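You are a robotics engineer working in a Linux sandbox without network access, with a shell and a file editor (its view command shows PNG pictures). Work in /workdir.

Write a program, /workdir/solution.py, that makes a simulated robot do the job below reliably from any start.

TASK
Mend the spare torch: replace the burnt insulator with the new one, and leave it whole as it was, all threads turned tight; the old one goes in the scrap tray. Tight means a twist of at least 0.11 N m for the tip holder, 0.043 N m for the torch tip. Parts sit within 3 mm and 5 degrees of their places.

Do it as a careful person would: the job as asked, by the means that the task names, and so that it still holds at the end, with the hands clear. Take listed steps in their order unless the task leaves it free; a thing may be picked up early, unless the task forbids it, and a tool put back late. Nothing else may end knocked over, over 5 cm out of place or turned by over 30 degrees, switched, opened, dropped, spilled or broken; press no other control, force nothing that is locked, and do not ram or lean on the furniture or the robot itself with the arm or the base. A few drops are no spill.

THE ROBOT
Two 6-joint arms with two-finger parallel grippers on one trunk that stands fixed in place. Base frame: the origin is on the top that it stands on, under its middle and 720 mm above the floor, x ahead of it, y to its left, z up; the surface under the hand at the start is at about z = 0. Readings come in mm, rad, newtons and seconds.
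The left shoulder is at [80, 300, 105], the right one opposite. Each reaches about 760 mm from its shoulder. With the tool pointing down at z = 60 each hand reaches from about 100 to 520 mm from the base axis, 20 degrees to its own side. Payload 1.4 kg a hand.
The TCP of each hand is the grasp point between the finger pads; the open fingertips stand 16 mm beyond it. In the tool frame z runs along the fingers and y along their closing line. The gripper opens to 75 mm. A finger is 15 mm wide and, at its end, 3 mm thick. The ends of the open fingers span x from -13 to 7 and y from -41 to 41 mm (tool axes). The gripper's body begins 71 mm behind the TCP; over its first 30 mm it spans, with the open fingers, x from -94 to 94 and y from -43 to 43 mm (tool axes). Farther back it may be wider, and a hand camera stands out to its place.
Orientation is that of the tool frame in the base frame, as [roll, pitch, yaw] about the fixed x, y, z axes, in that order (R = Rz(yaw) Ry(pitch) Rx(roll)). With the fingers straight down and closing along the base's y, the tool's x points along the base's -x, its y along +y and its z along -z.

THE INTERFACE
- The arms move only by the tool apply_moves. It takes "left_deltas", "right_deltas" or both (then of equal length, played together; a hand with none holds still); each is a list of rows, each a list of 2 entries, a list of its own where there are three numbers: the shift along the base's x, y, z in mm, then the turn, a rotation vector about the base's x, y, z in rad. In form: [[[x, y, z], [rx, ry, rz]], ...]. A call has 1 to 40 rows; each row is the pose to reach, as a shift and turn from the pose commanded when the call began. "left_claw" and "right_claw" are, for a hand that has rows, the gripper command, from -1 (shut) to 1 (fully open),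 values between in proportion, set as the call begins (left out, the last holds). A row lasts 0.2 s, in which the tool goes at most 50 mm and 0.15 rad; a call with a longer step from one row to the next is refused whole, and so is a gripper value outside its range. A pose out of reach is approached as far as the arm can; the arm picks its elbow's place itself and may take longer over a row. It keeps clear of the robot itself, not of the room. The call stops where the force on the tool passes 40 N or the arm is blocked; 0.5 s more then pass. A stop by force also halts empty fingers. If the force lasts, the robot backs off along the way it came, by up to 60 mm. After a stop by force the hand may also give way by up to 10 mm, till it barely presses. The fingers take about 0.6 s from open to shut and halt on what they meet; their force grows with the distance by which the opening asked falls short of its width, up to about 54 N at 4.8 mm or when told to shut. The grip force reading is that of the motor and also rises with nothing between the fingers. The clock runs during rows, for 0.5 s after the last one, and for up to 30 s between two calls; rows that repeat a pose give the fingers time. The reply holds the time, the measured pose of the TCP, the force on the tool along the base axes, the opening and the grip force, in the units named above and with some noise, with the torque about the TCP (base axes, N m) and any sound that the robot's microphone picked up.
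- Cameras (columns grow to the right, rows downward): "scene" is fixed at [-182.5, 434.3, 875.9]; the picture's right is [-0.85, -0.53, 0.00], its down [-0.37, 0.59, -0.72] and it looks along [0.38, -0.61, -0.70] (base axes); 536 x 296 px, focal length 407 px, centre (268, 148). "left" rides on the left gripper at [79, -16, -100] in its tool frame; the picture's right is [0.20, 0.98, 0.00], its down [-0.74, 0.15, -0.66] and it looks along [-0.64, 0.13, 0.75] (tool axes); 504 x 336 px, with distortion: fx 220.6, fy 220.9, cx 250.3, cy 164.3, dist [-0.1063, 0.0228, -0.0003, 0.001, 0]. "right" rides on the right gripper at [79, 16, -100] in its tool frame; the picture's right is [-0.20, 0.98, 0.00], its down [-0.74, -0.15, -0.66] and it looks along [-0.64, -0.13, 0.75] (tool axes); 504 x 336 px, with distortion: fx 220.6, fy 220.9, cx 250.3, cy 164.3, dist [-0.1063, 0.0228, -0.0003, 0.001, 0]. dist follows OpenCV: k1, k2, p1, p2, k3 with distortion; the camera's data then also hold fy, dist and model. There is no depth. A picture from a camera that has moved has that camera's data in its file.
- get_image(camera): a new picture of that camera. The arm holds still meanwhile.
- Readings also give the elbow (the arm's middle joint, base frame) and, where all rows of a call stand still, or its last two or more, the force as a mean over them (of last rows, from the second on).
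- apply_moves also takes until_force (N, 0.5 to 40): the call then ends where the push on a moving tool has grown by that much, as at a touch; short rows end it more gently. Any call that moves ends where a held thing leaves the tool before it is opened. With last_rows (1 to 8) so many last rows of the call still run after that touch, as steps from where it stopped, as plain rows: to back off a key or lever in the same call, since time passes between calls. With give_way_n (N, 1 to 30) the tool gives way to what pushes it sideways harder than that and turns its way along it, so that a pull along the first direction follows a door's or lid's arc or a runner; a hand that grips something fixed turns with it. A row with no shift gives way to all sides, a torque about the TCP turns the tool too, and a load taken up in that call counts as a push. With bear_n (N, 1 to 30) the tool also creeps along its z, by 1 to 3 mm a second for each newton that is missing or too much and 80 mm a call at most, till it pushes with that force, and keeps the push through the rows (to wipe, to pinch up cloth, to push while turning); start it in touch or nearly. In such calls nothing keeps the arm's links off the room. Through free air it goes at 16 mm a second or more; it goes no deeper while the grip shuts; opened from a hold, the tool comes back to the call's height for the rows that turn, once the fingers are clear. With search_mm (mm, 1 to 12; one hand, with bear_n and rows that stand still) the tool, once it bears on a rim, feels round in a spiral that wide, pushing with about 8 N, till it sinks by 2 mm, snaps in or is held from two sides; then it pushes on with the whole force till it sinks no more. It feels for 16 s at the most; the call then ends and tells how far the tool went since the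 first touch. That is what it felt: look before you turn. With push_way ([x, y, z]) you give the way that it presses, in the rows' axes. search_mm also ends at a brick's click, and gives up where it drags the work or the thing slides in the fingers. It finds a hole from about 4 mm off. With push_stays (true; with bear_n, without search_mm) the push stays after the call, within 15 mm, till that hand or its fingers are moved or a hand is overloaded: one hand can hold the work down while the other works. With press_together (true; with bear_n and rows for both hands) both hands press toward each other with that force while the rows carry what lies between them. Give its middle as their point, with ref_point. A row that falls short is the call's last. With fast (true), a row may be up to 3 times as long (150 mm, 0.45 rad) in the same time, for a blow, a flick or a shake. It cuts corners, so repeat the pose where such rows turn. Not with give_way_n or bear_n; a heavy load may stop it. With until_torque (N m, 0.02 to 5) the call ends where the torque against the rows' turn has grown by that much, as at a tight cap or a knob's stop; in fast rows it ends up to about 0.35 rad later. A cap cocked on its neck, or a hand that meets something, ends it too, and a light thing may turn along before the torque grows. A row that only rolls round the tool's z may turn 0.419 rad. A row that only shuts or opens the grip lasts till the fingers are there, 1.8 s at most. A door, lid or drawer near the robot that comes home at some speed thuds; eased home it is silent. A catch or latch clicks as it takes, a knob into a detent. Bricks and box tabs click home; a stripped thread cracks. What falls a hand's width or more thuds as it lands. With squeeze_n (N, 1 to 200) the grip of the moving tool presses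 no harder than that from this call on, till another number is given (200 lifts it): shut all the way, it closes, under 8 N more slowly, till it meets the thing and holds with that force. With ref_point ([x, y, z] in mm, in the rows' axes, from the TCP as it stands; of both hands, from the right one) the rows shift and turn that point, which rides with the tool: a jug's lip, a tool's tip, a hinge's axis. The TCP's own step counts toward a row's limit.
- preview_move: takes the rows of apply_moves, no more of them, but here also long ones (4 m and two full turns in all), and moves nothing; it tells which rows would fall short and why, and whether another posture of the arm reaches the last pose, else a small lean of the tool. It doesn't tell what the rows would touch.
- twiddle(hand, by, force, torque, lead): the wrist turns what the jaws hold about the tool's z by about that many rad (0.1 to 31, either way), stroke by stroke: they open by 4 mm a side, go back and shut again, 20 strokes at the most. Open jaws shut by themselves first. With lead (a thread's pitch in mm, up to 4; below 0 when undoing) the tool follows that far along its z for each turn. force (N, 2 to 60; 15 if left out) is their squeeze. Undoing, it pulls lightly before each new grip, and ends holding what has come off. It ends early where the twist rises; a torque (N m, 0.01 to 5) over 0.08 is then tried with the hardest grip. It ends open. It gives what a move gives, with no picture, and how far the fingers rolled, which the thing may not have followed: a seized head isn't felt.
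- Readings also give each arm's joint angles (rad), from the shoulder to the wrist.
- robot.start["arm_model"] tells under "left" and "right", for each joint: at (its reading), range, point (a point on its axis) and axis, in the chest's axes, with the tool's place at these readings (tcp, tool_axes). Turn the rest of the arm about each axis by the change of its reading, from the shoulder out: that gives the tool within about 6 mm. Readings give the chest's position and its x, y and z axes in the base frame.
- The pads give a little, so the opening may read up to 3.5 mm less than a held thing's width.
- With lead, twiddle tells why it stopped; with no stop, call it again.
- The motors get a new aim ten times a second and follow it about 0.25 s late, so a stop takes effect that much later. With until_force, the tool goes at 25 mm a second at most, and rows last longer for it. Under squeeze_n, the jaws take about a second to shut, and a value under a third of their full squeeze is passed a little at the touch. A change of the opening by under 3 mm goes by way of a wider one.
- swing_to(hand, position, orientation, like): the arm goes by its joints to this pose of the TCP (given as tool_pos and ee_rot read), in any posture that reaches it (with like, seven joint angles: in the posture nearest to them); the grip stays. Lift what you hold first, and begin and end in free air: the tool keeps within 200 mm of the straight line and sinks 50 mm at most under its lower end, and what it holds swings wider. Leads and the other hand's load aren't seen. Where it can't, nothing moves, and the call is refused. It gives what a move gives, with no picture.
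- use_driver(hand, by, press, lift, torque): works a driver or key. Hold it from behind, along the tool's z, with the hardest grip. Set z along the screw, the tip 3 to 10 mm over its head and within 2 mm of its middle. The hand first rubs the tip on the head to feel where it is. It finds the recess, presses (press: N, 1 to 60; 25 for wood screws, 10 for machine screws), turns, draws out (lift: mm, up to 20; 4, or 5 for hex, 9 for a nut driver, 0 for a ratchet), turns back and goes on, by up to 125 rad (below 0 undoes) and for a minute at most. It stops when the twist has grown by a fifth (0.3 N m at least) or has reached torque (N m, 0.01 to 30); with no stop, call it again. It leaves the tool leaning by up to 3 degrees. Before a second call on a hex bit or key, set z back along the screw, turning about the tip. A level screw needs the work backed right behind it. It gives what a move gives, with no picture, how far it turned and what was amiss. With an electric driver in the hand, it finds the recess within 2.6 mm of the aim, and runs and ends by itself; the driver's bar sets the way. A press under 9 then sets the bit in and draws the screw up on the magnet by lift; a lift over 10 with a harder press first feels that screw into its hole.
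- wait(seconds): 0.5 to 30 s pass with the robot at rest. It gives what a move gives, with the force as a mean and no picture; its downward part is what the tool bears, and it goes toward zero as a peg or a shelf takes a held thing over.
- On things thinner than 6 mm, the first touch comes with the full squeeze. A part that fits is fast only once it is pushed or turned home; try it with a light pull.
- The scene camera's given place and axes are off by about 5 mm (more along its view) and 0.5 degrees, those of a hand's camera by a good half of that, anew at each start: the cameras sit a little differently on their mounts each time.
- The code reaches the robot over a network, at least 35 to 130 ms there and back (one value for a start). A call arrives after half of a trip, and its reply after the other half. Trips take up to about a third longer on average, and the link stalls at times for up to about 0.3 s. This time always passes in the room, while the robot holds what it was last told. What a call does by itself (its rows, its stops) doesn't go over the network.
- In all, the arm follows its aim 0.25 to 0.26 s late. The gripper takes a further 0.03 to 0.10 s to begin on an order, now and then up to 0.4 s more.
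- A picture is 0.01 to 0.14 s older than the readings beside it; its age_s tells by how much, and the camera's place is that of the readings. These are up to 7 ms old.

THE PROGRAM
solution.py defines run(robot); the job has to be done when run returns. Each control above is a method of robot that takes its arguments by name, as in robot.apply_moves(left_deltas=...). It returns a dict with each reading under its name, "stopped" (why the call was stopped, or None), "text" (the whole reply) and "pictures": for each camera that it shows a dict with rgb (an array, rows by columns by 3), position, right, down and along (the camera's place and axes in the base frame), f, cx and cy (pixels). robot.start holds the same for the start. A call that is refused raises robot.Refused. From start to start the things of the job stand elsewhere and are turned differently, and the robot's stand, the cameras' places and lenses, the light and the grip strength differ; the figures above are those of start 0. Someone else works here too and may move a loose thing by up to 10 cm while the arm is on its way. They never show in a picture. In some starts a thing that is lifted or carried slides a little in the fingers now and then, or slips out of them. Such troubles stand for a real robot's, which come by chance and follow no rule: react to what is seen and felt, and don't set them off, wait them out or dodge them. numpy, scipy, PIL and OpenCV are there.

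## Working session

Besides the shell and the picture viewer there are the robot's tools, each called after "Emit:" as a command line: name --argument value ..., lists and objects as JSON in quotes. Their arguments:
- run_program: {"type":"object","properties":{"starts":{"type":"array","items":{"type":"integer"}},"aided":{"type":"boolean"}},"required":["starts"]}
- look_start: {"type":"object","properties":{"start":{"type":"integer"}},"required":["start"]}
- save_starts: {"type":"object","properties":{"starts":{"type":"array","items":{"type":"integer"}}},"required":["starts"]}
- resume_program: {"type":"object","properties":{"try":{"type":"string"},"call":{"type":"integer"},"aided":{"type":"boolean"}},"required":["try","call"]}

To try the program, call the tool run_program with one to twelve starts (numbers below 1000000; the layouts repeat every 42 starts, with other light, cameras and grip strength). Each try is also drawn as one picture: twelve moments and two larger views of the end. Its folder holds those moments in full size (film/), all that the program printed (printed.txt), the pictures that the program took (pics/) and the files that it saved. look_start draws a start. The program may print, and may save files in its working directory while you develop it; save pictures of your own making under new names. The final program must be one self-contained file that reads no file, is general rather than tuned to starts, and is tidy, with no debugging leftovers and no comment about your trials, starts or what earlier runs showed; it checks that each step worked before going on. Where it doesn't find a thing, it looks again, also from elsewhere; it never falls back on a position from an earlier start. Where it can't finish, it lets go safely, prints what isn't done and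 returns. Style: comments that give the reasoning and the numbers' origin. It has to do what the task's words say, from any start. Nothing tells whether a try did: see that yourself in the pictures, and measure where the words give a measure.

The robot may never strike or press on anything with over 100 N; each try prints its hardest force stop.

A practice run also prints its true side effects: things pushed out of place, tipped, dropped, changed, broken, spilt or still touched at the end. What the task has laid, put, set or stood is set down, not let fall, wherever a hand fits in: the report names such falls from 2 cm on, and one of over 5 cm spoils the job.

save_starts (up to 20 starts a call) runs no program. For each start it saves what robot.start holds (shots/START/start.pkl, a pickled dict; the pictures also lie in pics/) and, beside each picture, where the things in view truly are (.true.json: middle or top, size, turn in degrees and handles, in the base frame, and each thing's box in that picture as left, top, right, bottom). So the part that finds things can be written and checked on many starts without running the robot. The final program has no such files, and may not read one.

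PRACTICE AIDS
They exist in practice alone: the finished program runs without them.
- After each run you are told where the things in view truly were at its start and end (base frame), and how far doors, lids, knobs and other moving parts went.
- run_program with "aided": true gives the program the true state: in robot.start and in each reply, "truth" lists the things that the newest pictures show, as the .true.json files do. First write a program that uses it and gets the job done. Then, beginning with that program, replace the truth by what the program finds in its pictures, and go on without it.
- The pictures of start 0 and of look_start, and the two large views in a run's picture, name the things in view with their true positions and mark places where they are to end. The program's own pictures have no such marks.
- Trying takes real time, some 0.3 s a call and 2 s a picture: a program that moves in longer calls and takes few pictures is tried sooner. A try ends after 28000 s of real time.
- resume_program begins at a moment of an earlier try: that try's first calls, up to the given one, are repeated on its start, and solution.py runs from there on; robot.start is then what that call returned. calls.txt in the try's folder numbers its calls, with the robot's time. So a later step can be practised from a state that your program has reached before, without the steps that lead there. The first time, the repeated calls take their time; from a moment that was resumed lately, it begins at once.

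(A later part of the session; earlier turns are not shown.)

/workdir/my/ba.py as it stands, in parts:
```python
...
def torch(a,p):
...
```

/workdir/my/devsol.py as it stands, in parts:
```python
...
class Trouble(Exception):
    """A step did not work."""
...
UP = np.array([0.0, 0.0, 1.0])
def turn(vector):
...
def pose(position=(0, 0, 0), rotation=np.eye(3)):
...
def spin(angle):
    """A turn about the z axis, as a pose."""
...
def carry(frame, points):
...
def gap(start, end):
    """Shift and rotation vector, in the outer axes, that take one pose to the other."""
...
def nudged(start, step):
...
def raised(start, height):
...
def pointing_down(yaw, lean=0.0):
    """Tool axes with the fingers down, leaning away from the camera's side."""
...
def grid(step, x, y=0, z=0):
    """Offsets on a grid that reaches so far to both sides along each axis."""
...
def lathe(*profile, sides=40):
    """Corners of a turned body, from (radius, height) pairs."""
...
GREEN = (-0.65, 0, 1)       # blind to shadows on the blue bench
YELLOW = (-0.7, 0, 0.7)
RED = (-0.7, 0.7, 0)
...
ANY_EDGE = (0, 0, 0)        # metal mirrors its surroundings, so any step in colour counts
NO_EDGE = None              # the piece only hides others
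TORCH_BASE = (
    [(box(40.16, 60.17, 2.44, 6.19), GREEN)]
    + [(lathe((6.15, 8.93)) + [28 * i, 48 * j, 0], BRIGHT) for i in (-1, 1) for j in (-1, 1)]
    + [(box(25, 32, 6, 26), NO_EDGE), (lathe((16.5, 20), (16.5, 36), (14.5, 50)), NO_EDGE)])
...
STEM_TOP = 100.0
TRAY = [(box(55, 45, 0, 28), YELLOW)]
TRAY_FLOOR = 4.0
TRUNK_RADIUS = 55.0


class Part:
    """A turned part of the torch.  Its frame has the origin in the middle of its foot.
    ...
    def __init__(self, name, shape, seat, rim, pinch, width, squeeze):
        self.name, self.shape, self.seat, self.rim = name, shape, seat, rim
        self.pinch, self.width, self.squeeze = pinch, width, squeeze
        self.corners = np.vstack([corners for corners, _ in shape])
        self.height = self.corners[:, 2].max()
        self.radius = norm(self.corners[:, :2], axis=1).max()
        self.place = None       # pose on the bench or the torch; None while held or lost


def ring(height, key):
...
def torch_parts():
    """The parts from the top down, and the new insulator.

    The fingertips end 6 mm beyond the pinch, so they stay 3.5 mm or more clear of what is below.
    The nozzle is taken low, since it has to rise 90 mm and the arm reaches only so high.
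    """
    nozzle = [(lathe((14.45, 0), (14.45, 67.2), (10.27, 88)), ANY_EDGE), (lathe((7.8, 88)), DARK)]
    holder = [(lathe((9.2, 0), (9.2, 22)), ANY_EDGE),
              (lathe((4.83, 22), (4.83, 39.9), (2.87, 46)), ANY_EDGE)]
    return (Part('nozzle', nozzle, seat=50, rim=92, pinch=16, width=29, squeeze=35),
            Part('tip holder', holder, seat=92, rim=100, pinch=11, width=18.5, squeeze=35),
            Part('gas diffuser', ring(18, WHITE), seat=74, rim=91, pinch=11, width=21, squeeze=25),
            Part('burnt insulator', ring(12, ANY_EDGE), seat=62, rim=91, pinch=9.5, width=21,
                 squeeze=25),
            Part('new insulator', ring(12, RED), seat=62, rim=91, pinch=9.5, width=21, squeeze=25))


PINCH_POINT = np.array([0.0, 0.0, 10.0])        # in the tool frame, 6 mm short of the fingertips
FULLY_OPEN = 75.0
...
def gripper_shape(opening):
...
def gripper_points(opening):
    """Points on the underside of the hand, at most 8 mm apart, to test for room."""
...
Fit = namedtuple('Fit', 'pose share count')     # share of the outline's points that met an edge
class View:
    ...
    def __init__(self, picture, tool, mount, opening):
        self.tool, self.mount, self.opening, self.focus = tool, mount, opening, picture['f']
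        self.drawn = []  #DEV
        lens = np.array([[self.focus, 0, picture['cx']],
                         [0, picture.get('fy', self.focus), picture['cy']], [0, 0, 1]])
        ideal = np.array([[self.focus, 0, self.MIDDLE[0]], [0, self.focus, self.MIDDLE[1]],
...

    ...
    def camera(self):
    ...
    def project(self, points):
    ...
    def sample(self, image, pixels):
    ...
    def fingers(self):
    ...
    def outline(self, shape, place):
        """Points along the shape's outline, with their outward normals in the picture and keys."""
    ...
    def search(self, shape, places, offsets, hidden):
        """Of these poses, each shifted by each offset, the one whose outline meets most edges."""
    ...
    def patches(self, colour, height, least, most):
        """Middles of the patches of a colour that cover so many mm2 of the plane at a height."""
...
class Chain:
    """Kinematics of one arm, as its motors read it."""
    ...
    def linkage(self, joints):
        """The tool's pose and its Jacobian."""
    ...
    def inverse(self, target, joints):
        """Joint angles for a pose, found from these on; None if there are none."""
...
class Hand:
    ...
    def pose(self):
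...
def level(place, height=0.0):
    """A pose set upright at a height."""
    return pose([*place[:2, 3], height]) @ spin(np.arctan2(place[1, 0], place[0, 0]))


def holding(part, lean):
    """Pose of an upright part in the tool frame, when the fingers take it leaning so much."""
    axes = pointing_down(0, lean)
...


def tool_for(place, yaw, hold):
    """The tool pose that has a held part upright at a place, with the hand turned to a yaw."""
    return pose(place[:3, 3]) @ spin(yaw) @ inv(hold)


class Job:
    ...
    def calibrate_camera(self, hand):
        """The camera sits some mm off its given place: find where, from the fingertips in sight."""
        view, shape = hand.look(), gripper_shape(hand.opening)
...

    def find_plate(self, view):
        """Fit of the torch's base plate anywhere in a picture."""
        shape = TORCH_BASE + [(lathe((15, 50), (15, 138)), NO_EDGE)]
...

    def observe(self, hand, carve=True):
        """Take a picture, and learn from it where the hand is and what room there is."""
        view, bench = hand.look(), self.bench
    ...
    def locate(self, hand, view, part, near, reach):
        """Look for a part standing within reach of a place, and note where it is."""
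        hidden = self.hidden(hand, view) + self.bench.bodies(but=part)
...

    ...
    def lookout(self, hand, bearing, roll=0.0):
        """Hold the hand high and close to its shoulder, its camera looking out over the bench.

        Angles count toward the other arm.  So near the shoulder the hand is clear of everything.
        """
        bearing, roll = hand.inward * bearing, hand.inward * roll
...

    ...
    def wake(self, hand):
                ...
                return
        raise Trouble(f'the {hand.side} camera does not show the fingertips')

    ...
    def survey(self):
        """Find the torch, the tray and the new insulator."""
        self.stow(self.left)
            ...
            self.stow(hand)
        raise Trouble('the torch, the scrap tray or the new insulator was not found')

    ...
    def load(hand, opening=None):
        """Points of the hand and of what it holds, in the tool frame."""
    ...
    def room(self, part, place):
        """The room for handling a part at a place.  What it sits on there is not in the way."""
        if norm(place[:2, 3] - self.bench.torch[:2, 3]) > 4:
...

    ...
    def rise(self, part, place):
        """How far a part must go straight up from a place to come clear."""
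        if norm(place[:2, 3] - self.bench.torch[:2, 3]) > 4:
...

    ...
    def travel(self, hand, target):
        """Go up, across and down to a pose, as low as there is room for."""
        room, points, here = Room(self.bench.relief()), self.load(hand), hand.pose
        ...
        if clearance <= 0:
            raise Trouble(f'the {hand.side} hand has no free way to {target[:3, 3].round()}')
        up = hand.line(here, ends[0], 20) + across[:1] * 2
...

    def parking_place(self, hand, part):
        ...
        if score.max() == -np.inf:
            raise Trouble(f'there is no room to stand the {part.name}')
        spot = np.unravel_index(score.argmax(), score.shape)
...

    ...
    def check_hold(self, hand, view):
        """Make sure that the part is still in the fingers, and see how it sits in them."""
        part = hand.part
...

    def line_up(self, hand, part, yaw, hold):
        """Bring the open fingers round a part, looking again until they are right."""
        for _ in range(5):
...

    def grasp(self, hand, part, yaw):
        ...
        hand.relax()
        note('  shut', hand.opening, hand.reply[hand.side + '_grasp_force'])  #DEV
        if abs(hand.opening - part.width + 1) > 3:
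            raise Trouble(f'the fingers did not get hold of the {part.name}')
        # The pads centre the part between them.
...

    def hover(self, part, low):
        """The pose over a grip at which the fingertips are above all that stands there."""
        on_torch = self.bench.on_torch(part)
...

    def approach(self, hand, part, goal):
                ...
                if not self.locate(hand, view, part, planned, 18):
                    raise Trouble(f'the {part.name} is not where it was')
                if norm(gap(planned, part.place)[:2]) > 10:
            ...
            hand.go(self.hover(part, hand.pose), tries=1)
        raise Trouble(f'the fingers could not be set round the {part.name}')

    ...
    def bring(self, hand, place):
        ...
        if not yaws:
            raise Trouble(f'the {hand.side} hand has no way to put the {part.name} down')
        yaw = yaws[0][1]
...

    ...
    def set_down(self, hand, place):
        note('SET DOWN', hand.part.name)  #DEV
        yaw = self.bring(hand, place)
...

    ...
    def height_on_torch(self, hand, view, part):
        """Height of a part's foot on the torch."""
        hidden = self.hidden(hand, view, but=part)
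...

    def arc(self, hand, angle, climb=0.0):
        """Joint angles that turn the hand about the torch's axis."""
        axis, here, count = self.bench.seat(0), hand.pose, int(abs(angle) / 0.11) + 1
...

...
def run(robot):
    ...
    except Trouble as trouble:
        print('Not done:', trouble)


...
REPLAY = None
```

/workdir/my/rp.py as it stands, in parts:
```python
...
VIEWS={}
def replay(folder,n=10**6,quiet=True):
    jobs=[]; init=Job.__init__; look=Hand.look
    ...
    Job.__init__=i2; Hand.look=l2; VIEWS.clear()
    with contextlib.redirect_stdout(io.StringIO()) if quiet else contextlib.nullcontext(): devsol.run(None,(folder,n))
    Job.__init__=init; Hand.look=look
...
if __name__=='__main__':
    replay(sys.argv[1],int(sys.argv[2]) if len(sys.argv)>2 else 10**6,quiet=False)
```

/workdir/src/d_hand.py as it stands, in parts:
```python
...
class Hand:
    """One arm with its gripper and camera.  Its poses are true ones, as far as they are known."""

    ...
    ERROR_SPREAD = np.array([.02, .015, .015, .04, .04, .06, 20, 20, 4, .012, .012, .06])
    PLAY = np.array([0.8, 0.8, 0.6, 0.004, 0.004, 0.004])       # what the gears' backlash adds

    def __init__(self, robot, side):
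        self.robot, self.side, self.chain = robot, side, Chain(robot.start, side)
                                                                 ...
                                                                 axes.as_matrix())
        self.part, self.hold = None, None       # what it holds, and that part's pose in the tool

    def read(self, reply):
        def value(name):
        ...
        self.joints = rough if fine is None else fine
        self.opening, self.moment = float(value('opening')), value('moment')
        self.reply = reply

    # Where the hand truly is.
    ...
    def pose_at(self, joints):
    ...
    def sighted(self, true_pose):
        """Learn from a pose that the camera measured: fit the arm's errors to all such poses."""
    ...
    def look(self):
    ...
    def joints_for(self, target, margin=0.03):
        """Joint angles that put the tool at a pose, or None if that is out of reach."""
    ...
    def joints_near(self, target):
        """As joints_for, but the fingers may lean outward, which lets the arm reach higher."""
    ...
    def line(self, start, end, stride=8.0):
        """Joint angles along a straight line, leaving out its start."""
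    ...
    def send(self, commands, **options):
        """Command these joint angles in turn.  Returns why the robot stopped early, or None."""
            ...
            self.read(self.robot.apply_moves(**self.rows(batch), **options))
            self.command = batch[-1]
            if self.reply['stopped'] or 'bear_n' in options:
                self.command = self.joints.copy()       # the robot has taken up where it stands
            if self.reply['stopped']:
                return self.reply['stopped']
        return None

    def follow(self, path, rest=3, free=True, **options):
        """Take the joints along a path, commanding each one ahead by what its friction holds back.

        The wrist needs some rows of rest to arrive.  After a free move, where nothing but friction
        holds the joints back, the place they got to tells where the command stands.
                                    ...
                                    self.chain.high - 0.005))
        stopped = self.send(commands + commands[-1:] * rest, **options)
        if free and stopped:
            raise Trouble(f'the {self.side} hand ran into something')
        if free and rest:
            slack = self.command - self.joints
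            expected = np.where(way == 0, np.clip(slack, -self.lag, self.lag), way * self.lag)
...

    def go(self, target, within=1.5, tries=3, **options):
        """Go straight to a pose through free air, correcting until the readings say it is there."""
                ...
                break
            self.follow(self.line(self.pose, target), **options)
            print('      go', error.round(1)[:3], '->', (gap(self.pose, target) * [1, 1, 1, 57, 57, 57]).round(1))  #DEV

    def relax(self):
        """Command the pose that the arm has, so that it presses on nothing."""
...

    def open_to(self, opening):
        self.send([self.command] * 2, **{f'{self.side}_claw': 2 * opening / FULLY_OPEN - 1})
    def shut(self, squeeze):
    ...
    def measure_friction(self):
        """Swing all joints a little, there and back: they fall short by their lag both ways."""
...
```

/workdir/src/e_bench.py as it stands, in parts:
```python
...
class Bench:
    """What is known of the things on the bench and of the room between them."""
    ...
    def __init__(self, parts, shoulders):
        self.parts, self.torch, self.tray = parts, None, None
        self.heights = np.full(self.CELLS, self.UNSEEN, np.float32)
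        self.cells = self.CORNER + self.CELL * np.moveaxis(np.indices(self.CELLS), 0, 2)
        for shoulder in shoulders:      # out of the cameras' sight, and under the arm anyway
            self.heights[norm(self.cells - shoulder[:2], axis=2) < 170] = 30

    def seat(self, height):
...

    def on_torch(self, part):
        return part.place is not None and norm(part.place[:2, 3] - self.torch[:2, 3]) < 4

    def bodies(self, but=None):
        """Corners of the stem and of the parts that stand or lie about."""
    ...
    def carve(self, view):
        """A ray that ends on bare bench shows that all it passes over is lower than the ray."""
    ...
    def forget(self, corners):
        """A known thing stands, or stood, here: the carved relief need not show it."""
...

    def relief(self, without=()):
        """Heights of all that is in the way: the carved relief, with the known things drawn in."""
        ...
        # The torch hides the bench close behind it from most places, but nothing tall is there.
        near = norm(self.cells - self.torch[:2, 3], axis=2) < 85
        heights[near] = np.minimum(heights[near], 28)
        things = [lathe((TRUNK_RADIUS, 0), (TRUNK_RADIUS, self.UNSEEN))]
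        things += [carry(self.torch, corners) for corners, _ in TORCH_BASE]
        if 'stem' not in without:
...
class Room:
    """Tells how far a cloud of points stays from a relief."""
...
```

```bash
cd /workdir; grep -vE "truth|  seen|  go " runs/019_start5/printed.txt | cut -c1-250 | head -70
```

```text
opening 28.5
-0.2 0.2 20 limit r 108.0 the arm would meet the robot's body nearest point 11.0 at z 105.0 tool [ 94.  32. -85.]
-0.2 0.2 70 limit r 92.0 the arm would meet the robot's body nearest point 5.0 at z 155.0 tool [ 87.  32. -85.]
-0.2 0.2 130 limit r 72.0 the arm would meet the robot's body nearest point 3.0 at z 215.0 tool [ 67.  25. -85.]
-0.2 1.0 20 limit r 81.0 the arm would meet the robot's body nearest point 22.0 at z 65.0 tool [ 12.  61. -45.]
-0.2 1.0 70 limit r 58.0 the arm would meet the robot's body nearest point 9.0 at z 125.0 tool [ 12.  54. -55.]
-0.2 1.0 130 every row is in reach
-0.2 1.8 20 limit r 89.0 the arm would meet the robot's body nearest point 20.0 at z 65.0 tool [-35.  61. -45.]
-0.2 1.8 70 limit r 64.0 the arm would meet the robot's body nearest point 3.0 at z 115.0 tool [-27.  61. -45.]
-0.2 1.8 130 every row is in reach
-0.2 2.6 20 limit r 134.0 the arm would meet the robot's body nearest point 32.0 at z 75.0 tool [-94.  46. -55.]
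-0.2 2.6 70 limit r 110.0 the arm would meet the robot's body nearest point 10.0 at z 125.0 tool [-94.  38. -55.]
-0.2 2.6 130 limit r 88.0 the arm would meet the robot's body nearest point 1.0 at z 175.0 tool [-82.  30. -45.]
-0.9 0.2 20 limit r 82.0 the arm would meet the robot's body nearest point 28.0 at z 65.0 tool [ 12.  61. -45.]
-0.9 0.2 70 limit r 59.0 the arm would meet the robot's body nearest point 15.0 at z 115.0 tool [ 12.  53. -45.]
-0.9 0.2 130 limit r 40.0 the arm would meet the robot's body nearest point 4.0 at z 240.0 tool [  19.   32. -110.]
-0.9 1.0 20 limit r 86.0 the arm would meet the robot's body nearest point 20.0 at z 65.0 tool [-27.  61. -45.]
-0.9 1.0 70 limit r 63.0 the arm would meet the robot's body nearest point 2.0 at z 115.0 tool [-19.  61. -45.]
-0.9 1.0 130 limit r 36.0 the arm would meet the robot's body nearest point 2.0 at z 161.0 tool [-14.  34. -31.]
-0.9 1.8 20 limit r 135.0 the arm would meet the robot's body nearest point 28.0 at z 75.0 tool [-94.  61. -55.]
-0.9 1.8 70 limit r 109.0 the arm would meet the robot's body nearest point 5.0 at z 125.0 tool [-94.  46. -55.]
-0.9 1.8 130 limit r 65.0 the arm would meet the robot's body nearest point 2.0 at z 168.0 tool [-60.  29. -38.]
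-0.9 2.6 20 limit r 134.0 the arm would meet the robot's body nearest point 32.0 at z 75.0 tool [-94. -46. -55.]
-0.9 2.6 70 limit r 113.0 the arm would meet the robot's body nearest point 12.0 at z 125.0 tool [-94. -38. -55.]
-0.9 2.6 130 limit r 92.0 the arm would meet the robot's body nearest point 2.0 at z 185.0 tool [-86. -31. -55.]
-1.5 0.2 20 limit r 267.0 the arm would meet the robot's body nearest point 204.0 at z 65.0 tool [-35.  61. -45.]
-1.5 0.2 70 limit r 208.0 the arm would meet the robot's body nearest point 145.0 at z 115.0 tool [-27.  61. -45.]
-1.5 0.2 130 limit r 45.0 the arm would meet the robot's body nearest point 2.0 at z 168.0 tool [ -5.  43. -38.]
-1.5 1.0 20 limit r 258.0 the arm would meet the robot's body nearest point 146.0 at z 75.0 tool [-94.  61. -55.]
-1.5 1.0 70 limit r 210.0 the arm would meet the robot's body nearest point 98.0 at z 125.0 tool [-94.  61. -55.]
-1.5 1.0 130 limit r 55.0 the arm would meet the robot's body nearest point 2.0 at z 161.0 tool [-45.  34. -31.]
-1.5 1.8 20 limit r 294.0 the arm would meet the robot's body nearest point 196.0 at z 75.0 tool [-94. -46. -55.]
-1.5 1.8 70 limit r 228.0 the arm would meet the robot's body nearest point 131.0 at z 125.0 tool [-94. -38. -55.]
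-1.5 1.8 130 limit r 136.0 the arm would meet the robot's body nearest point 40.0 at z 185.0 tool [-94. -23. -55.]
-1.5 2.6 20 limit r 261.0 the arm would meet the robot's body nearest point 162.0 at z 75.0 tool [-94. -61. -55.]
-1.5 2.6 70 limit r 214.0 the arm would meet the robot's body nearest point 117.0 at z 125.0 tool [-94. -61. -55.]
-1.5 2.6 130 limit r 130.0 the arm would meet the robot's body nearest point 45.0 at z 175.0 tool [-74. -61. -45.]
142 foot [  0.35  -0.49 141.59] F [0.0, -0.6, -3.5] M [ 0.01  0.03 -0.03] [] [([216.0, -56.0, 186.0], 0)]
110 foot [  1.21   1.13 110.  ] F [-0.8, 0.7, -1.3] M [-0.03 -0.05 -0.03] [] [([217.0, -54.0, 154.0], 0)]
95 foot [ 0.17  0.12 95.05] F [1.0, 2.7, -0.7] M [-0.05  0.    0.02] [] [([216.0, -55.0, 139.0], 0)]
85 foot [-0.8   0.38 86.04] F [1.0, 0.4, -0.4] M [-0.02  0.01  0.  ] [] [([215.0, -55.0, 130.0], 0)]
70 foot [ 0.57 -0.58 72.16] F [0.2, 1.2, 0.4] M [0.02 0.03 0.03] [] [([215.0, -55.0, 116.0], 0)]
56 foot [-1.46 -0.62 61.86] F [1.4, 1.4, 4.4] M [-0.02  0.02  0.03] [] [([215.0, -56.0, 106.0], 1)]
50 foot [ 0.23 -0.67 55.9 ] F [-0.9, 2.2, 4.1] M [-0.05 -0.02  0.02] [] [([215.0, -56.0, 100.0], 1)]
45 foot [-0.52  0.02 54.79] F [0.4, 1.4, 7.0] M [-0.02  0.04 -0.02] [] [([215.0, -56.0, 99.0], 1)]
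40 foot [-0.07 -0.05 53.83] F [0.0, 1.5, 9.4] M [-0.02  0.01  0.01] [] [([215.0, -56.0, 98.0], 2)]
35 foot [-0.47 -0.03 53.15] F [0.6, 1.5, 12.9] M [-0.19  0.08  0.02] [] [([214.0, -56.0, 98.0], 2)]
30 foot [-0.24  0.04 51.67] F [-0.4, 2.4, 13.3] M [-0.4   0.12  0.04] [] [([214.0, -56.0, 96.0], 2)]
          ['heard: snap']
25 foot [-0.23  0.05 50.09] F [1.4, 0.9, 15.5] M [-0.54  0.17  0.03] ['heard: snap'] [([214.0, -56.0, 95.0], 2)]
20 foot [-0.32  0.32 49.2 ] F [0.2, 2.9, 19.3] M [-0.69  0.31  0.  ] [] [([214.0, -56.0, 94.0], 2)]
15 foot [-0.58  0.71 49.02] F [0.9, 0.0, 21.8] M [-0.7   0.41 -0.02] [] [([214.0, -56.0, 94.0], 2)]
[  93]   height nozzle [-0.1  -0.91 48.72] 0.90 190
```

```bash
cd /workdir; cat > my/kp.py <<'E'
import sys,pickle,numpy as np
sys.path.insert(0,'my'); 
from devsol import Chain,pose,nudged,Rotation
np.set_printoptions(linewidth=200,precision=3,suppress=True)
D=[]
for f in sys.argv[1:]:
    start,log=pickle.load(open(f+'/log.pkl','rb'))
    ch=Chain(start,'right')
    P=lambda r: pose(r['right_tool_pos'],Rotation.from_euler('xyz',r['right_ee_rot']).as_matrix())
    cmd=P(start)
    for i,(n,k,r) in enumerate(log):
        if n!='apply_moves' or 'right_deltas' not in k: continue
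        if 'out of reach' in r['text'] or 'bear_n' in k: break
        cmd=nudged(cmd,np.r_[k['right_deltas'][-1][0],k['right_deltas'][-1][1]])
        if r['stopped']: cmd=P(r); continue
        q=ch.inverse(P(r),np.array(r['right_joint angles'])[ch.used]); qc=ch.inverse(cmd,q)
        J=ch.linkage(q)[1]
        W=np.r_[r['right_contact_force'],np.array(r['right_moment'])*1000]
        tau=-J.T@W/1000
        D.append((qc-q,tau))
        if np.linalg.norm(W[:3])>6 and '019' in f: print(i+1,(qc-q),tau,W)
d=np.array([a for a,b in D]); t=np.array([b for a,b in D])
for j in range(6):
    m=np.abs(t[:,j])>np.percentile(np.abs(t[:,j]),85)
    A=np.c_[t[m,j],np.sign(t[m,j])]
    x=np.linalg.lstsq(A,d[m,j],rcond=None)[0]
    print(j,m.sum(),'kp',1/x[0],'lag',x[1],'plain',(t[m,j]@t[m,j])/(t[m,j]@d[m,j]),'max tau',np.abs(t[:,j]).max())
E
python my/kp.py runs/019_start5 runs/016_start5
```

```text
83 [-0.     0.009  0.027 -0.028 -0.001 -0.001] [-0.103  1.889  1.974  0.174  0.088 -0.04 ] [  0.4   1.4   7.  -20.   40.  -20. ]
84 [ 0.001  0.022  0.029 -0.033 -0.    -0.001] [-0.247  2.552  2.529  0.138  0.131 -0.025] [  0.    1.5   9.4 -20.   10.   10. ]
85 [-0.     0.033  0.034 -0.042 -0.001 -0.001] [-0.11   3.323  3.279  0.004  0.012  0.012] [   0.6    1.5   12.9 -190.    80.    20. ]
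86 [ 0.001  0.039  0.042 -0.053 -0.     0.007] [-0.516  3.242  3.244 -0.138  0.158 -0.018] [  -0.4    2.4   13.3 -400.   120.    40. ]
87 [ 0.001  0.048  0.045 -0.059 -0.001 -0.002] [ 0.169  3.685  3.556 -0.359 -0.266  0.08 ] [   1.4    0.9   15.5 -540.   170.    30. ]
88 [ 0.001  0.055  0.054 -0.072 -0.    -0.002] [-0.408  4.544  4.563 -0.34   0.116 -0.047] [   0.2    2.9   19.3 -690.   310.     0. ]
89 [-0.001  0.065  0.063 -0.086  0.    -0.001] [ 0.24   5.098  4.519 -0.906 -0.167  0.015] [   0.9    0.    21.8 -700.   410.   -20. ]
0 24 kp 74.27333332490663 lag -0.007728960297587285 plain 109.11759485876833 max tau 2.7393678531952648
1 24 kp 69.48105321627222 lag -0.010415482419577326 plain 93.97478122114326 max tau 5.098361298164887
2 23 kp 89.63591879268209 lag 0.004792060202714296 plain 76.84345900589716 max tau 4.563449424213941
3 24 kp 21.603110855556498 lag -0.015896616931427535 plain 51.07966481881897 max tau 0.9057854615315271
4 24 kp 9.0860889386095 lag -0.015384053337597226 plain 12.351002721165619 max tau 0.8155504508332246
5 24 kp 10.655963520151785 lag 0.010116028187490076 plain 8.727832673698815 max tau 0.639413006387279
```

```bash
cd /workdir; python - <<'E'
import re
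def sub(f,a,b,n=1):
    s=open(f).read(); assert a in s,(f,a); open(f,'w').write(s.replace(a,b,n))
# things
sub('src/b_things.py','''TRUNK_RADIUS = 55.0
''','''TRUNK = ((55, 45), (34, 100), (20, 400))        # radius and height of its steps
ARM_FOOT = (72, 130)                            # the robot keeps its hands out of this cylinder
PITCH = 1.25                                    # of the tip holder's thread
THREAD_START = 96.0                             # height of the holder's foot before it bites
''')
sub('src/b_things.py','''        self.place = None       # pose on the bench or the torch; None while held or lost
''','''        self.place = None       # pose on the bench or the torch; None while held or lost
        self.last_at = np.zeros(3)      # where to begin looking for it when it is lost
''')
sub('src/b_things.py','''PINCH_POINT =''','''def torch_tip():
    """The tip is never taken out of its holder, only tried for tightness."""
    return Part('torch tip', [(lathe((4.83, 0), (2.87, 24)), ANY_EDGE)], seat=114, rim=114,
                pinch=10, width=9.7, squeeze=30)


PINCH_POINT =''')
sub('src/b_things.py',"pinch=11, width=18.5, squeeze=35","pinch=11, width=18.5, squeeze=45")
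# view
sub('src/c_view.py','''        self.drawn = []  #DEV
''','''        self.drawn = []  #DEV
        self.anchored = False       # whether the torch's plate has told where the camera truly is
''')
# hand
sub('src/d_hand.py','''    PLAY = np.array([0.8, 0.8, 0.6, 0.004, 0.004, 0.004])       # what the gears' backlash adds
''','''    PLAY = np.array([0.8, 0.8, 0.6, 0.004, 0.004, 0.004])       # what the gears' backlash adds
    STIFFNESS = np.array([80, 80, 80, 10, 10, 10.0])            # N m/rad; 0.7 N/mm at the tool
''')
sub('src/d_hand.py','''        self.part, self.hold = None, None       # what it holds, and that part's pose in the tool
''','''        self.part = None
        self.hold = self.first_hold = None      # the part's pose in the tool: now, and as gripped
        self.awake = False
''')
sub('src/d_hand.py','''        self.opening, self.moment = float(value('opening')), value('moment')
        self.reply = reply
''','''        self.opening, self.reply = float(value('opening')), reply
''')
sub('src/d_hand.py','''            self.command = batch[-1]
            if self.reply['stopped'] or 'bear_n' in options:
                self.command = self.joints.copy()       # the robot has taken up where it stands
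            if self.reply['stopped']:
                return self.reply['stopped']
        return None
''','''            short = 'out of reach' if 'out of reach' in self.reply['text'] else None
            if short or self.reply['stopped']:
                note('  STOPPED', extra(self.reply))  #DEV
                self.command = self.joints.copy()       # the robot has taken up where it stands
                return short or self.reply['stopped']
            self.command = batch[-1]
        return None
''')
sub('src/d_hand.py','''        if free and stopped:
            raise Trouble(f'the {self.side} hand ran into something')
        if free and rest:
''','''        if stopped and not ('until_torque' in options and 'torque' in stopped):
            raise Trouble(f'the {self.side} hand was stopped ({stopped})')
        if free:
''')
sub('src/d_hand.py','''    def relax(self):''','''    def press(self, force):
        """Bear down so much harder.

        Each joint is commanded ahead by its own share of the load.  Just aiming deeper would tilt
        the wrist, and with it the part.
        """
        ahead = -force * self.chain.linkage(self.joints)[1][2] / 1000 / self.STIFFNESS
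        self.send([self.command + ahead * min(i / 6, 1) for i in range(1, 10)])

    def relax(self):''')
sub('src/d_hand.py','''    def open_to(self, opening):''','''    def grips(self, part):
        """Whether the fingers stand as wide as a part; the pads give by up to 3.5 mm."""
        return -4 < self.opening - part.width < 2

    def open_to(self, opening):''')
sub('src/d_hand.py','''    def follow(self, path, rest=3, free=True, **options):''','''    def follow(self, path, free=True, **options):''')
sub('src/d_hand.py','''        The wrist needs some rows of rest to arrive.''','''        The wrist needs three rows of rest to arrive.''')
sub('src/d_hand.py','''commands[-1:] * rest''','''commands[-1:] * 3''')
sub('src/d_hand.py','''    def go(self, target, within=1.5, tries=3, **options):''','''    def go(self, target, within=1.5, tries=3):''')
sub('src/d_hand.py','''self.follow(self.line(self.pose, target), **options)''','''self.follow(self.line(self.pose, target))''')
# bench
sub('src/e_bench.py','''        self.parts, self.torch, self.tray = parts, None, None
''','''        self.parts, self.shoulders, self.torch, self.tray = parts, shoulders, None, None
''')
sub('src/e_bench.py','''            self.heights[norm(self.cells - shoulder[:2], axis=2) < 170] = 30
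''','''            self.heights[self.distance(shoulder) < 170] = 30

    def distance(self, point):
        return norm(self.cells - point[:2], axis=2)
''')
sub('src/e_bench.py','''    def on_torch(self, part):
        return part.place is not None and norm(part.place[:2, 3] - self.torch[:2, 3]) < 4
''','''    def on_torch(self, place):
        return place is not None and norm(place[:2, 3] - self.torch[:2, 3]) < 4
''')
sub('src/e_bench.py','''        near = norm(self.cells - self.torch[:2, 3], axis=2) < 85
        heights[near] = np.minimum(heights[near], 28)
        things = [lathe((TRUNK_RADIUS, 0), (TRUNK_RADIUS, self.UNSEEN))]
''','''        # The same goes for the robot's trunk.
        near = (self.distance(self.torch[:3, 3]) < 85) | (self.distance(np.zeros(2)) < 80)
        heights[near] = np.minimum(heights[near], 28)
        things = [lathe(step) for step in TRUNK]
        things += [lathe(ARM_FOOT) + shoulder for shoulder in self.shoulders]
''')
E
cat > src/f_job.py <<'E'
# -------------------------------------------------------------------------------------- the job

Plan = namedtuple('Plan', 'score hand hold yaw')

YAW_STEP = 0.13
LEANS = np.arange(0, 0.61, 0.1)
SPARE_OPENING = 16.0        # the fingers pass a part 8 mm off on either side


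def level(place, height=0.0):
    """A pose set upright at a height."""
    return pose([*place[:2, 3], height]) @ spin(np.arctan2(place[1, 0], place[0, 0]))


def holding(part, lean):
    """Pose of an upright part in the tool frame, when the fingers take it leaning so much."""
    axes = pointing_down(0, lean)
    return inv(pose(part.pinch * UP - axes @ PINCH_POINT, axes))


def tool_for(place, yaw, hold):
    """The tool pose that has a held part upright at a place, with the hand turned to a yaw."""
    return pose(place[:3, 3]) @ spin(yaw) @ inv(hold)


class Job:
    # Bearing and roll of the hand for each picture of a sweep over the bench.  The rolled ones put
    # the camera far to the side, to see behind things.
    SWEEPS = (((-0.5, 0), (0.05, 0), (0.0, 1.0), (0.6, 0), (1.45, -0.9), (1.15, 0)),
              ((0.85, 0), (0.5, 0.9), (0.3, 0), (1.0, -0.8), (1.45, 0)))

    def __init__(self, robot):
        self.hands = Hand(robot, 'right'), Hand(robot, 'left')
        self.hand = self.hands[0]       # the one at work; the other is stowed
        self.nozzle, self.holder, self.diffuser, self.burnt, self.new = parts = torch_parts()
        self.tip = torch_tip()
        self.bench = Bench(parts, [hand.shoulder for hand in self.hands])

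    # Looking.

    def hidden(self, view):
        """What of the hand and its load is in the camera's way."""
        hand = self.hand
        load = [carry(view.tool @ hand.hold, hand.part.corners)] if hand.part else []
        return view.fingers() + load

    def calibrate_camera(self):
        """The camera sits some mm off its given place: find where, from the fingertips in sight."""
        view, shape = self.hand.look(), gripper_shape(self.hand.opening)
        offsets = grid(1.5, 9, 9, 9) @ view.camera[:3, :3].T
        rough = view.search(shape, [view.tool], offsets, [])
        fit = view.fit(shape, rough, rough, [5, 5, 5, 0, 0, 0], [], (3, 2, 2, 1.5, 1.5, 1.5))
        note('mount', (inv(fit.pose) @ view.camera)[:3, 3], fit.share, fit.count)  #DEV
        if fit.share > 0.7:
            self.hand.mount = inv(fit.pose) @ view.camera
        return fit.share > 0.7

    def find_plate(self, view):
        """Fit of the torch's base plate anywhere in a picture."""
        shape = TORCH_BASE + [(lathe((15, 50), (15, 138)), NO_EDGE)]
        best = Fit(None, 0, 0)
        for middle in view.patches(GREEN, 8, 3000, 25000):
            turns = [pose(middle) @ spin(yaw) for yaw in np.arange(0, np.pi, np.pi / 24)]
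            rough = view.search(shape, turns, grid(3, 33, 33), view.fingers())
            fit = view.fit(shape, rough, rough, [8, 8, 8, .07, .07, .07], view.fingers(),
                           (8, 6, 5, 4, 3, 2, 2, 1.5, 1.5))
            note('  plate?', middle, fit.pose[:3, 3], fit.share, fit.count)  #DEV
            if fit.count > 150 and fit.share > max(best.share, 0.65):   # the leaflet's are smaller
                best = fit
        return best

    def observe(self, carve=True):
        """Take a picture, and learn from it where the hand is and what room there is."""
        hand, bench = self.hand, self.bench
        view = hand.look()
        if hand.sightings:
            hidden, about = self.hidden(view) + bench.bodies(), pose(view.tool[:3, 3])
            fit = view.fit(TORCH_BASE, bench.torch, about, [2, 2, 2, .012, .012, .012], hidden)
            if fit.share < 0.65 and fit.count > 120:
                rough = view.search(TORCH_BASE, [bench.torch], grid(2, 16, 16, 4), hidden)
                fit = view.fit(TORCH_BASE, rough, about, [5, 5, 5, .03, .03, .03], hidden,
                               (6, 4, 3, 2, 1.5, 1.5))
        else:
            fit = self.find_plate(view)
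            if fit.pose is not None and bench.torch is None:
                bench.torch = level(fit.pose)
                for part in self.nozzle, self.holder, self.diffuser, self.burnt:
                    part.place = bench.seat(part.seat)
            elif fit.pose is not None and fit.pose[:3, 0] @ bench.torch[:3, 0] < 0:
                fit = fit._replace(pose=fit.pose @ spin(np.pi))     # it looks alike both ways
        view.anchored = fit.share > 0.65 and fit.count > 120
        if view.anchored:
            before = view.tool  #DEV
            view.tool = bench.torch @ inv(fit.pose) @ view.tool
            hand.sighted(view.tool)
            note('  seen', gap(before, view.tool) * [1, 1, 1, 57, 57, 57], fit.share, fit.count, 'at', view.tool[:3, 3] - bench.torch[:3, 3])  #DEV
        else:  #DEV
            note('  seen no plate', fit.share, fit.count)  #DEV
        if carve:
            bench.carve(view)
        return view

    def spot_tray(self, view):
        hidden = self.hidden(view) + self.bench.bodies()
        for middle in view.patches(YELLOW, 14, 2500, 40000):
            turns = [pose(middle) @ spin(yaw) for yaw in np.arange(0, np.pi, np.pi / 18)]
            rough = view.search(TRAY, turns, grid(4, 44, 44), hidden)
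            fit = view.fit(TRAY, rough, rough, [6, 6, 2, 0, 0, .15], hidden, (6, 4, 3, 2.5, 2.5))
            note('tray?', fit.pose[:3, 3] - self.bench.torch[:3, 3], fit.share, fit.count)  #DEV
            if fit.share > 0.5 and fit.count > 50:
                self.bench.tray = level(fit.pose)
                self.bench.forget(carry(self.bench.tray, TRAY[0][0]))
                return True
        return False

    def stands_alone(self, view, part, place):
        """Whether the bench or the tray shows round a part; the leaflet's pictures fail this."""
        points, normals, _ = view.outline(part.shape[:1], place)
        ground = view.bench | view.colours[YELLOW]
        return view.sample(ground, view.project(points) + 4 * normals).mean() > 0.3

    def locate(self, view, part, near, reach):
        """Look for a part standing within reach of a place, and note where it is."""
        hidden = self.hidden(view) + self.bench.bodies(but=part)
        rough = view.search(part.shape, [near], grid(1.5, reach, reach), hidden)
        fit = view.fit(part.shape, rough, rough, [3, 3, 0, 0, 0, 0], hidden, (3, 2, 1.5, 1.5))
        note('  locate', part.name, fit.pose[:3, 3] - self.bench.torch[:3, 3], fit.share, fit.count)  #DEV
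        if fit.share < 0.55 or fit.count < 15 or not self.stands_alone(view, part, fit.pose):
            return False
        part.place = fit.pose
        self.bench.forget(carry(part.place, part.corners))
        return True

    def spot(self, view, part):
        """Look for a part anywhere in a picture."""
        if part is self.new:
            return any(self.locate(view, part, pose(middle), 12)
                       for middle in view.patches(RED, 8, 100, 1800))
        return False

    def lookout(self, bearing, roll=0.0):
        """Hold the hand high and close to its shoulder, its camera looking out over the bench.

        Angles count toward the other arm.  So near the shoulder the hand is clear of everything.
        """
        hand = self.hand
        bearing, roll = hand.inward * bearing, hand.inward * roll
        place = hand.shoulder + turn(bearing * UP) @ [150, 0, 190]
        hand.follow([hand.joints_near(pose(place, pointing_down(bearing + roll)))])

    def draw_in(self):
        """Bring the hand back to its shoulder, over whatever is in the way."""
        hand = self.hand
        bearing = np.clip(hand.bearing(hand.pose[:3, 3]), -1.2, 1.2)
        if hand.sightings:
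            self.travel(pose(hand.shoulder + turn(bearing * UP) @ [150, 0, 160],
                             pointing_down(bearing)))
        self.lookout(hand.inward * bearing)

    def stow(self):
        self.draw_in()
        self.lookout(-0.6)

    def sweep(self, lookouts):
        """Pictures of the bench.  They are placed last, when the arm's errors are best known."""
        hand, views = self.hand, []
        for bearing, roll in lookouts:
            self.lookout(bearing, roll)
            views.append((self.observe(carve=False), hand.joints))
        if not hand.sightings:
            return []
        for view, joints in views:
            if not view.anchored:
                view.tool = hand.pose_at(joints)
            self.bench.carve(view)
        self.bench.forget(carry(self.bench.torch, TORCH_BASE[0][0]))
        return [view for view, _ in views[::-1]]

    def use(self, hand):
        """Change hands.  At its first use a hand learns its friction and its camera's place."""
        if hand is not self.hand:
            self.stow()
            self.hand = hand
        if not hand.awake:
            hand.measure_friction()
            note('lag', hand.side, hand.lag * 1000)  #DEV
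            for bearing in (-0.6, -1.0, -0.2, 0.4):
                self.lookout(bearing)
                hand.awake = self.calibrate_camera()
                if hand.awake:
                    return
            raise Trouble(f'the {hand.side} camera does not show the fingertips')

    def look_round(self):
        """Pictures from ever more places, with both hands, for as long as they are asked for."""
        for hand in sorted(self.hands, key=lambda hand: hand is not self.hand):
            self.use(hand)
            self.draw_in()
            hand.open_to(FULLY_OPEN)
            for lookouts in self.SWEEPS:
                yield from self.sweep(lookouts)

    def find(self, part):
        if not any(self.spot(view, part) for view in self.look_round()):
            raise Trouble(f'the {part.name} was not found')

    def find_tray(self):
        if not any(self.spot_tray(view) for view in self.look_round()):
            raise Trouble('the scrap tray was not found')

    def survey(self):
        """Find the torch, the tray and the new insulator."""
        for self.hand in self.hands[::-1]:
            self.stow()
        for view in self.look_round():
            if self.bench.tray is None:
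                self.spot_tray(view)
            if self.new.place is None:
                self.spot(view, self.new)
            if self.bench.tray is not None and self.new.place is not None:
                return
        raise Trouble('the torch, the scrap tray or the new insulator was not found')

    def check_hold(self, view):
        """Make sure that the part is still in the fingers, and see how it sits in them."""
        hand, part = self.hand, self.hand.part
        if not hand.grips(part):
            raise Trouble(f'the {part.name} slipped out of the fingers')
        # Between the pads it can only slide along them and turn about their closing line.
        hidden, about = view.fingers(), view.tool @ pose(PINCH_POINT)
        place = view.tool @ hand.first_hold
        fit = view.fit(part.shape, place, about, [1, 0, .7, 0, .015, 0], hidden)
        tilted = [about @ pose(rotation=turn([0, tilt, 0])) @ inv(about) @ place
                  for tilt in np.arange(-0.24, 0.25, 0.06)]
        rough = view.search(part.shape, tilted, grid(1, 6, 0, 12) @ view.tool[:3, :3].T, hidden)
        slid = view.fit(part.shape, rough, about, [2, 0, 2, 0, .05, 0], hidden, (3, 2, 1.5, 1.5))
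        note('  held', part.name, gap(hand.first_hold, inv(view.tool) @ fit.pose)[[0, 2, 4]] * [1, 1, 57], fit.share, fit.count, '| slid', gap(hand.first_hold, inv(view.tool) @ slid.pose)[[0, 2, 4]] * [1, 1, 57], slid.share, slid.count, 'opening', hand.opening)  #DEV
        if slid.share > max(fit.share + 0.25, 0.6):
            note('  SLID')  #DEV
            hand.hold = hand.first_hold = inv(view.tool) @ slid.pose
        elif fit.share > 0.5:
            hand.hold = inv(view.tool) @ fit.pose

    def height_on_torch(self, view, part):
        """Height of a part's foot on the torch."""
        hidden = self.hidden(view)
        rough = view.search(part.shape, [self.bench.seat(part.seat + 4)], grid(1, 0, 0, 6), hidden)
        fit = view.fit(part.shape, rough, rough, [.4, .4, 3, 0, 0, 0], hidden, (3, 2, 1.5, 1.5))
        note('  height', part.name, fit.pose[:3, 3] - self.bench.torch[:3, 3], fit.share, fit.count)  #DEV
        return fit.pose[2, 3]

    # Planning.

    def nearest_hand(self, place):
        return min(self.hands, key=lambda hand: norm(place[:3, 3] - hand.shoulder))

    def room(self, part, place):
        """The room for handling a part at a place.  What it sits on there is not in the way."""
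        bench, without = self.bench, [part]
        if bench.on_torch(place):
            without += ['stem'] + [other for other in bench.parts if bench.on_torch(other.place)]
        return Room(bench.relief(without))

    def rise(self, part, place):
        """How far a part must go straight up from a place to come clear."""
        if not self.bench.on_torch(place):
            return 30.0
        top = self.holder.seat + self.holder.height if part is self.nozzle else STEM_TOP
        return max(top + 4 - place[2, 3], 0)

    def yaws(self, hand, part, hold, place, room):
        """Yaws at which a hand can have a part at a place and rise from it, with their merit."""
        points, rise, found = gripper_points(part.width + SPARE_OPENING), self.rise(part, place), []
        for swing in YAW_STEP * np.arange(-17, 18):
            yaw = hand.bearing(place[:3, 3]) + swing
            low = tool_for(place, yaw, hold)
            clearance = min(room.clearance(carry(raised(low, height), points))
                            for height in (0, rise / 2, rise))
            if clearance and all(hand.joints_for(raised(low, height), 0.05) is not None
                                 for height in (0, rise)):
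                found.append((clearance - 4 * abs(swing), yaw))
        return found

    def plan(self, part, goal, hands, leans=LEANS):
        """The best way to take a part so that it can also be put at a goal; None if there is none.

        Merit is mm of clearance, less something for a twisted or leaning wrist or a change of hands.
        """
        ends = [(place, self.room(part, place)) for place in (part.place, goal)]
        best = None
        for hand in hands:
            for lean in leans:
                cost = 20 * lean + 5 * (hand is not self.hand)
                if best and best.score >= max(Room.MARGINS) - cost:
                    break
                hold = holding(part, lean)
                there = self.yaws(hand, part, hold, *ends[0])
                back = there and self.yaws(hand, part, hold, *ends[1])
                if back:
                    score = min(max(there)[0], max(back)[0]) - cost
                    if not best or score > best.score:
                        best = Plan(score, hand, hold, max(there)[1])
        note('plan', part.name, best and (best.hand.side, round(best.score, 1), 'lean', round(np.arctan2(best.hold[0, 2], -best.hold[2, 2]), 2), 'swing', round(best.yaw - best.hand.bearing(part.place[:3, 3]), 2)).__repr__())  #DEV
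        return best

    def stroke(self, part):
        """The least and the greatest yaw for turning a part on the torch.

        They are whole sixths of a turn apart, so that each new grip meets the hexagon's flats.
        """
        place = self.bench.seat(part.seat)
        free = [yaw for _, yaw in self.yaws(self.hand, part, holding(part, 0), place,
                                            self.room(part, place))]
        run = max(np.split(free, np.flatnonzero(np.diff(free) > 1.5 * YAW_STEP) + 1), key=len)
        sixths = min((len(run) - 1) * YAW_STEP // (np.pi / 3), 4)
        if sixths < 1:
            raise Trouble(f'there is no room to turn the {part.name}')
        note('stroke', sixths * 60, run.mean() - self.hand.bearing(place[:3, 3]))  #DEV
        return run.mean() - sixths * np.pi / 6, run.mean() + sixths * np.pi / 6

    def parking_place(self, part, hands):
        """A bare spot in easy reach of these hands, well away from all else, to stand a part on."""
        bench = self.bench
        relief = bench.relief(without=[part])
        to_any, to_tall = (Bench.CELL * cv2.distanceTransform((relief <= height).astype(np.uint8),
                                                              cv2.DIST_L2, 5) for height in (0, 35))
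        to_parts = np.min([bench.distance(corners.mean(0)) for corners in bench.bodies(but=part)], 0)
        score = (np.minimum(to_any, 55) + np.minimum(to_tall, 125) + np.minimum(to_parts, 125)
                 - 0.15 * bench.distance(bench.torch[:3, 3]))
        score[to_any < 30] = -np.inf
        for hand in hands:      # nearer, the camera meets the arm; farther, the hand cannot rise
            radius = bench.distance(hand.shoulder)
            score -= 2 * np.maximum(radius - 330, 0)
            score[(radius < 205) | (radius > 420)] = -np.inf
        if score.max() == -np.inf:
            raise Trouble(f'there is no room to stand the {part.name}')
        spot = np.unravel_index(score.argmax(), score.shape)
        note('park', part.name, bench.cells[spot], to_any[spot], to_tall[spot], to_parts[spot])  #DEV
        return pose([*bench.cells[spot], 0])

    # Handling.

    def travel(self, target):
        """Go up, across and down to a pose, as low as there is room for."""
        hand = self.hand
        here, points = hand.pose, gripper_points(hand.opening)
        if hand.part:
            points = np.vstack([points, carry(hand.hold, hand.part.corners[::4])])
        # Keep over the low things everywhere, since someone may have moved them.
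        room, best = Room(np.maximum(self.bench.relief(), 30)), (0, None, None)
        for height in np.r_[0, np.arange(min(here[2, 3], target[2, 3]) + 10, 235, 15)]:
            ends = [raised(end, max(height - end[2, 3], 0)) for end in (here, target)]
            try:
                first, last = (hand.joints_near(end) for end in ends)
            except Trouble:
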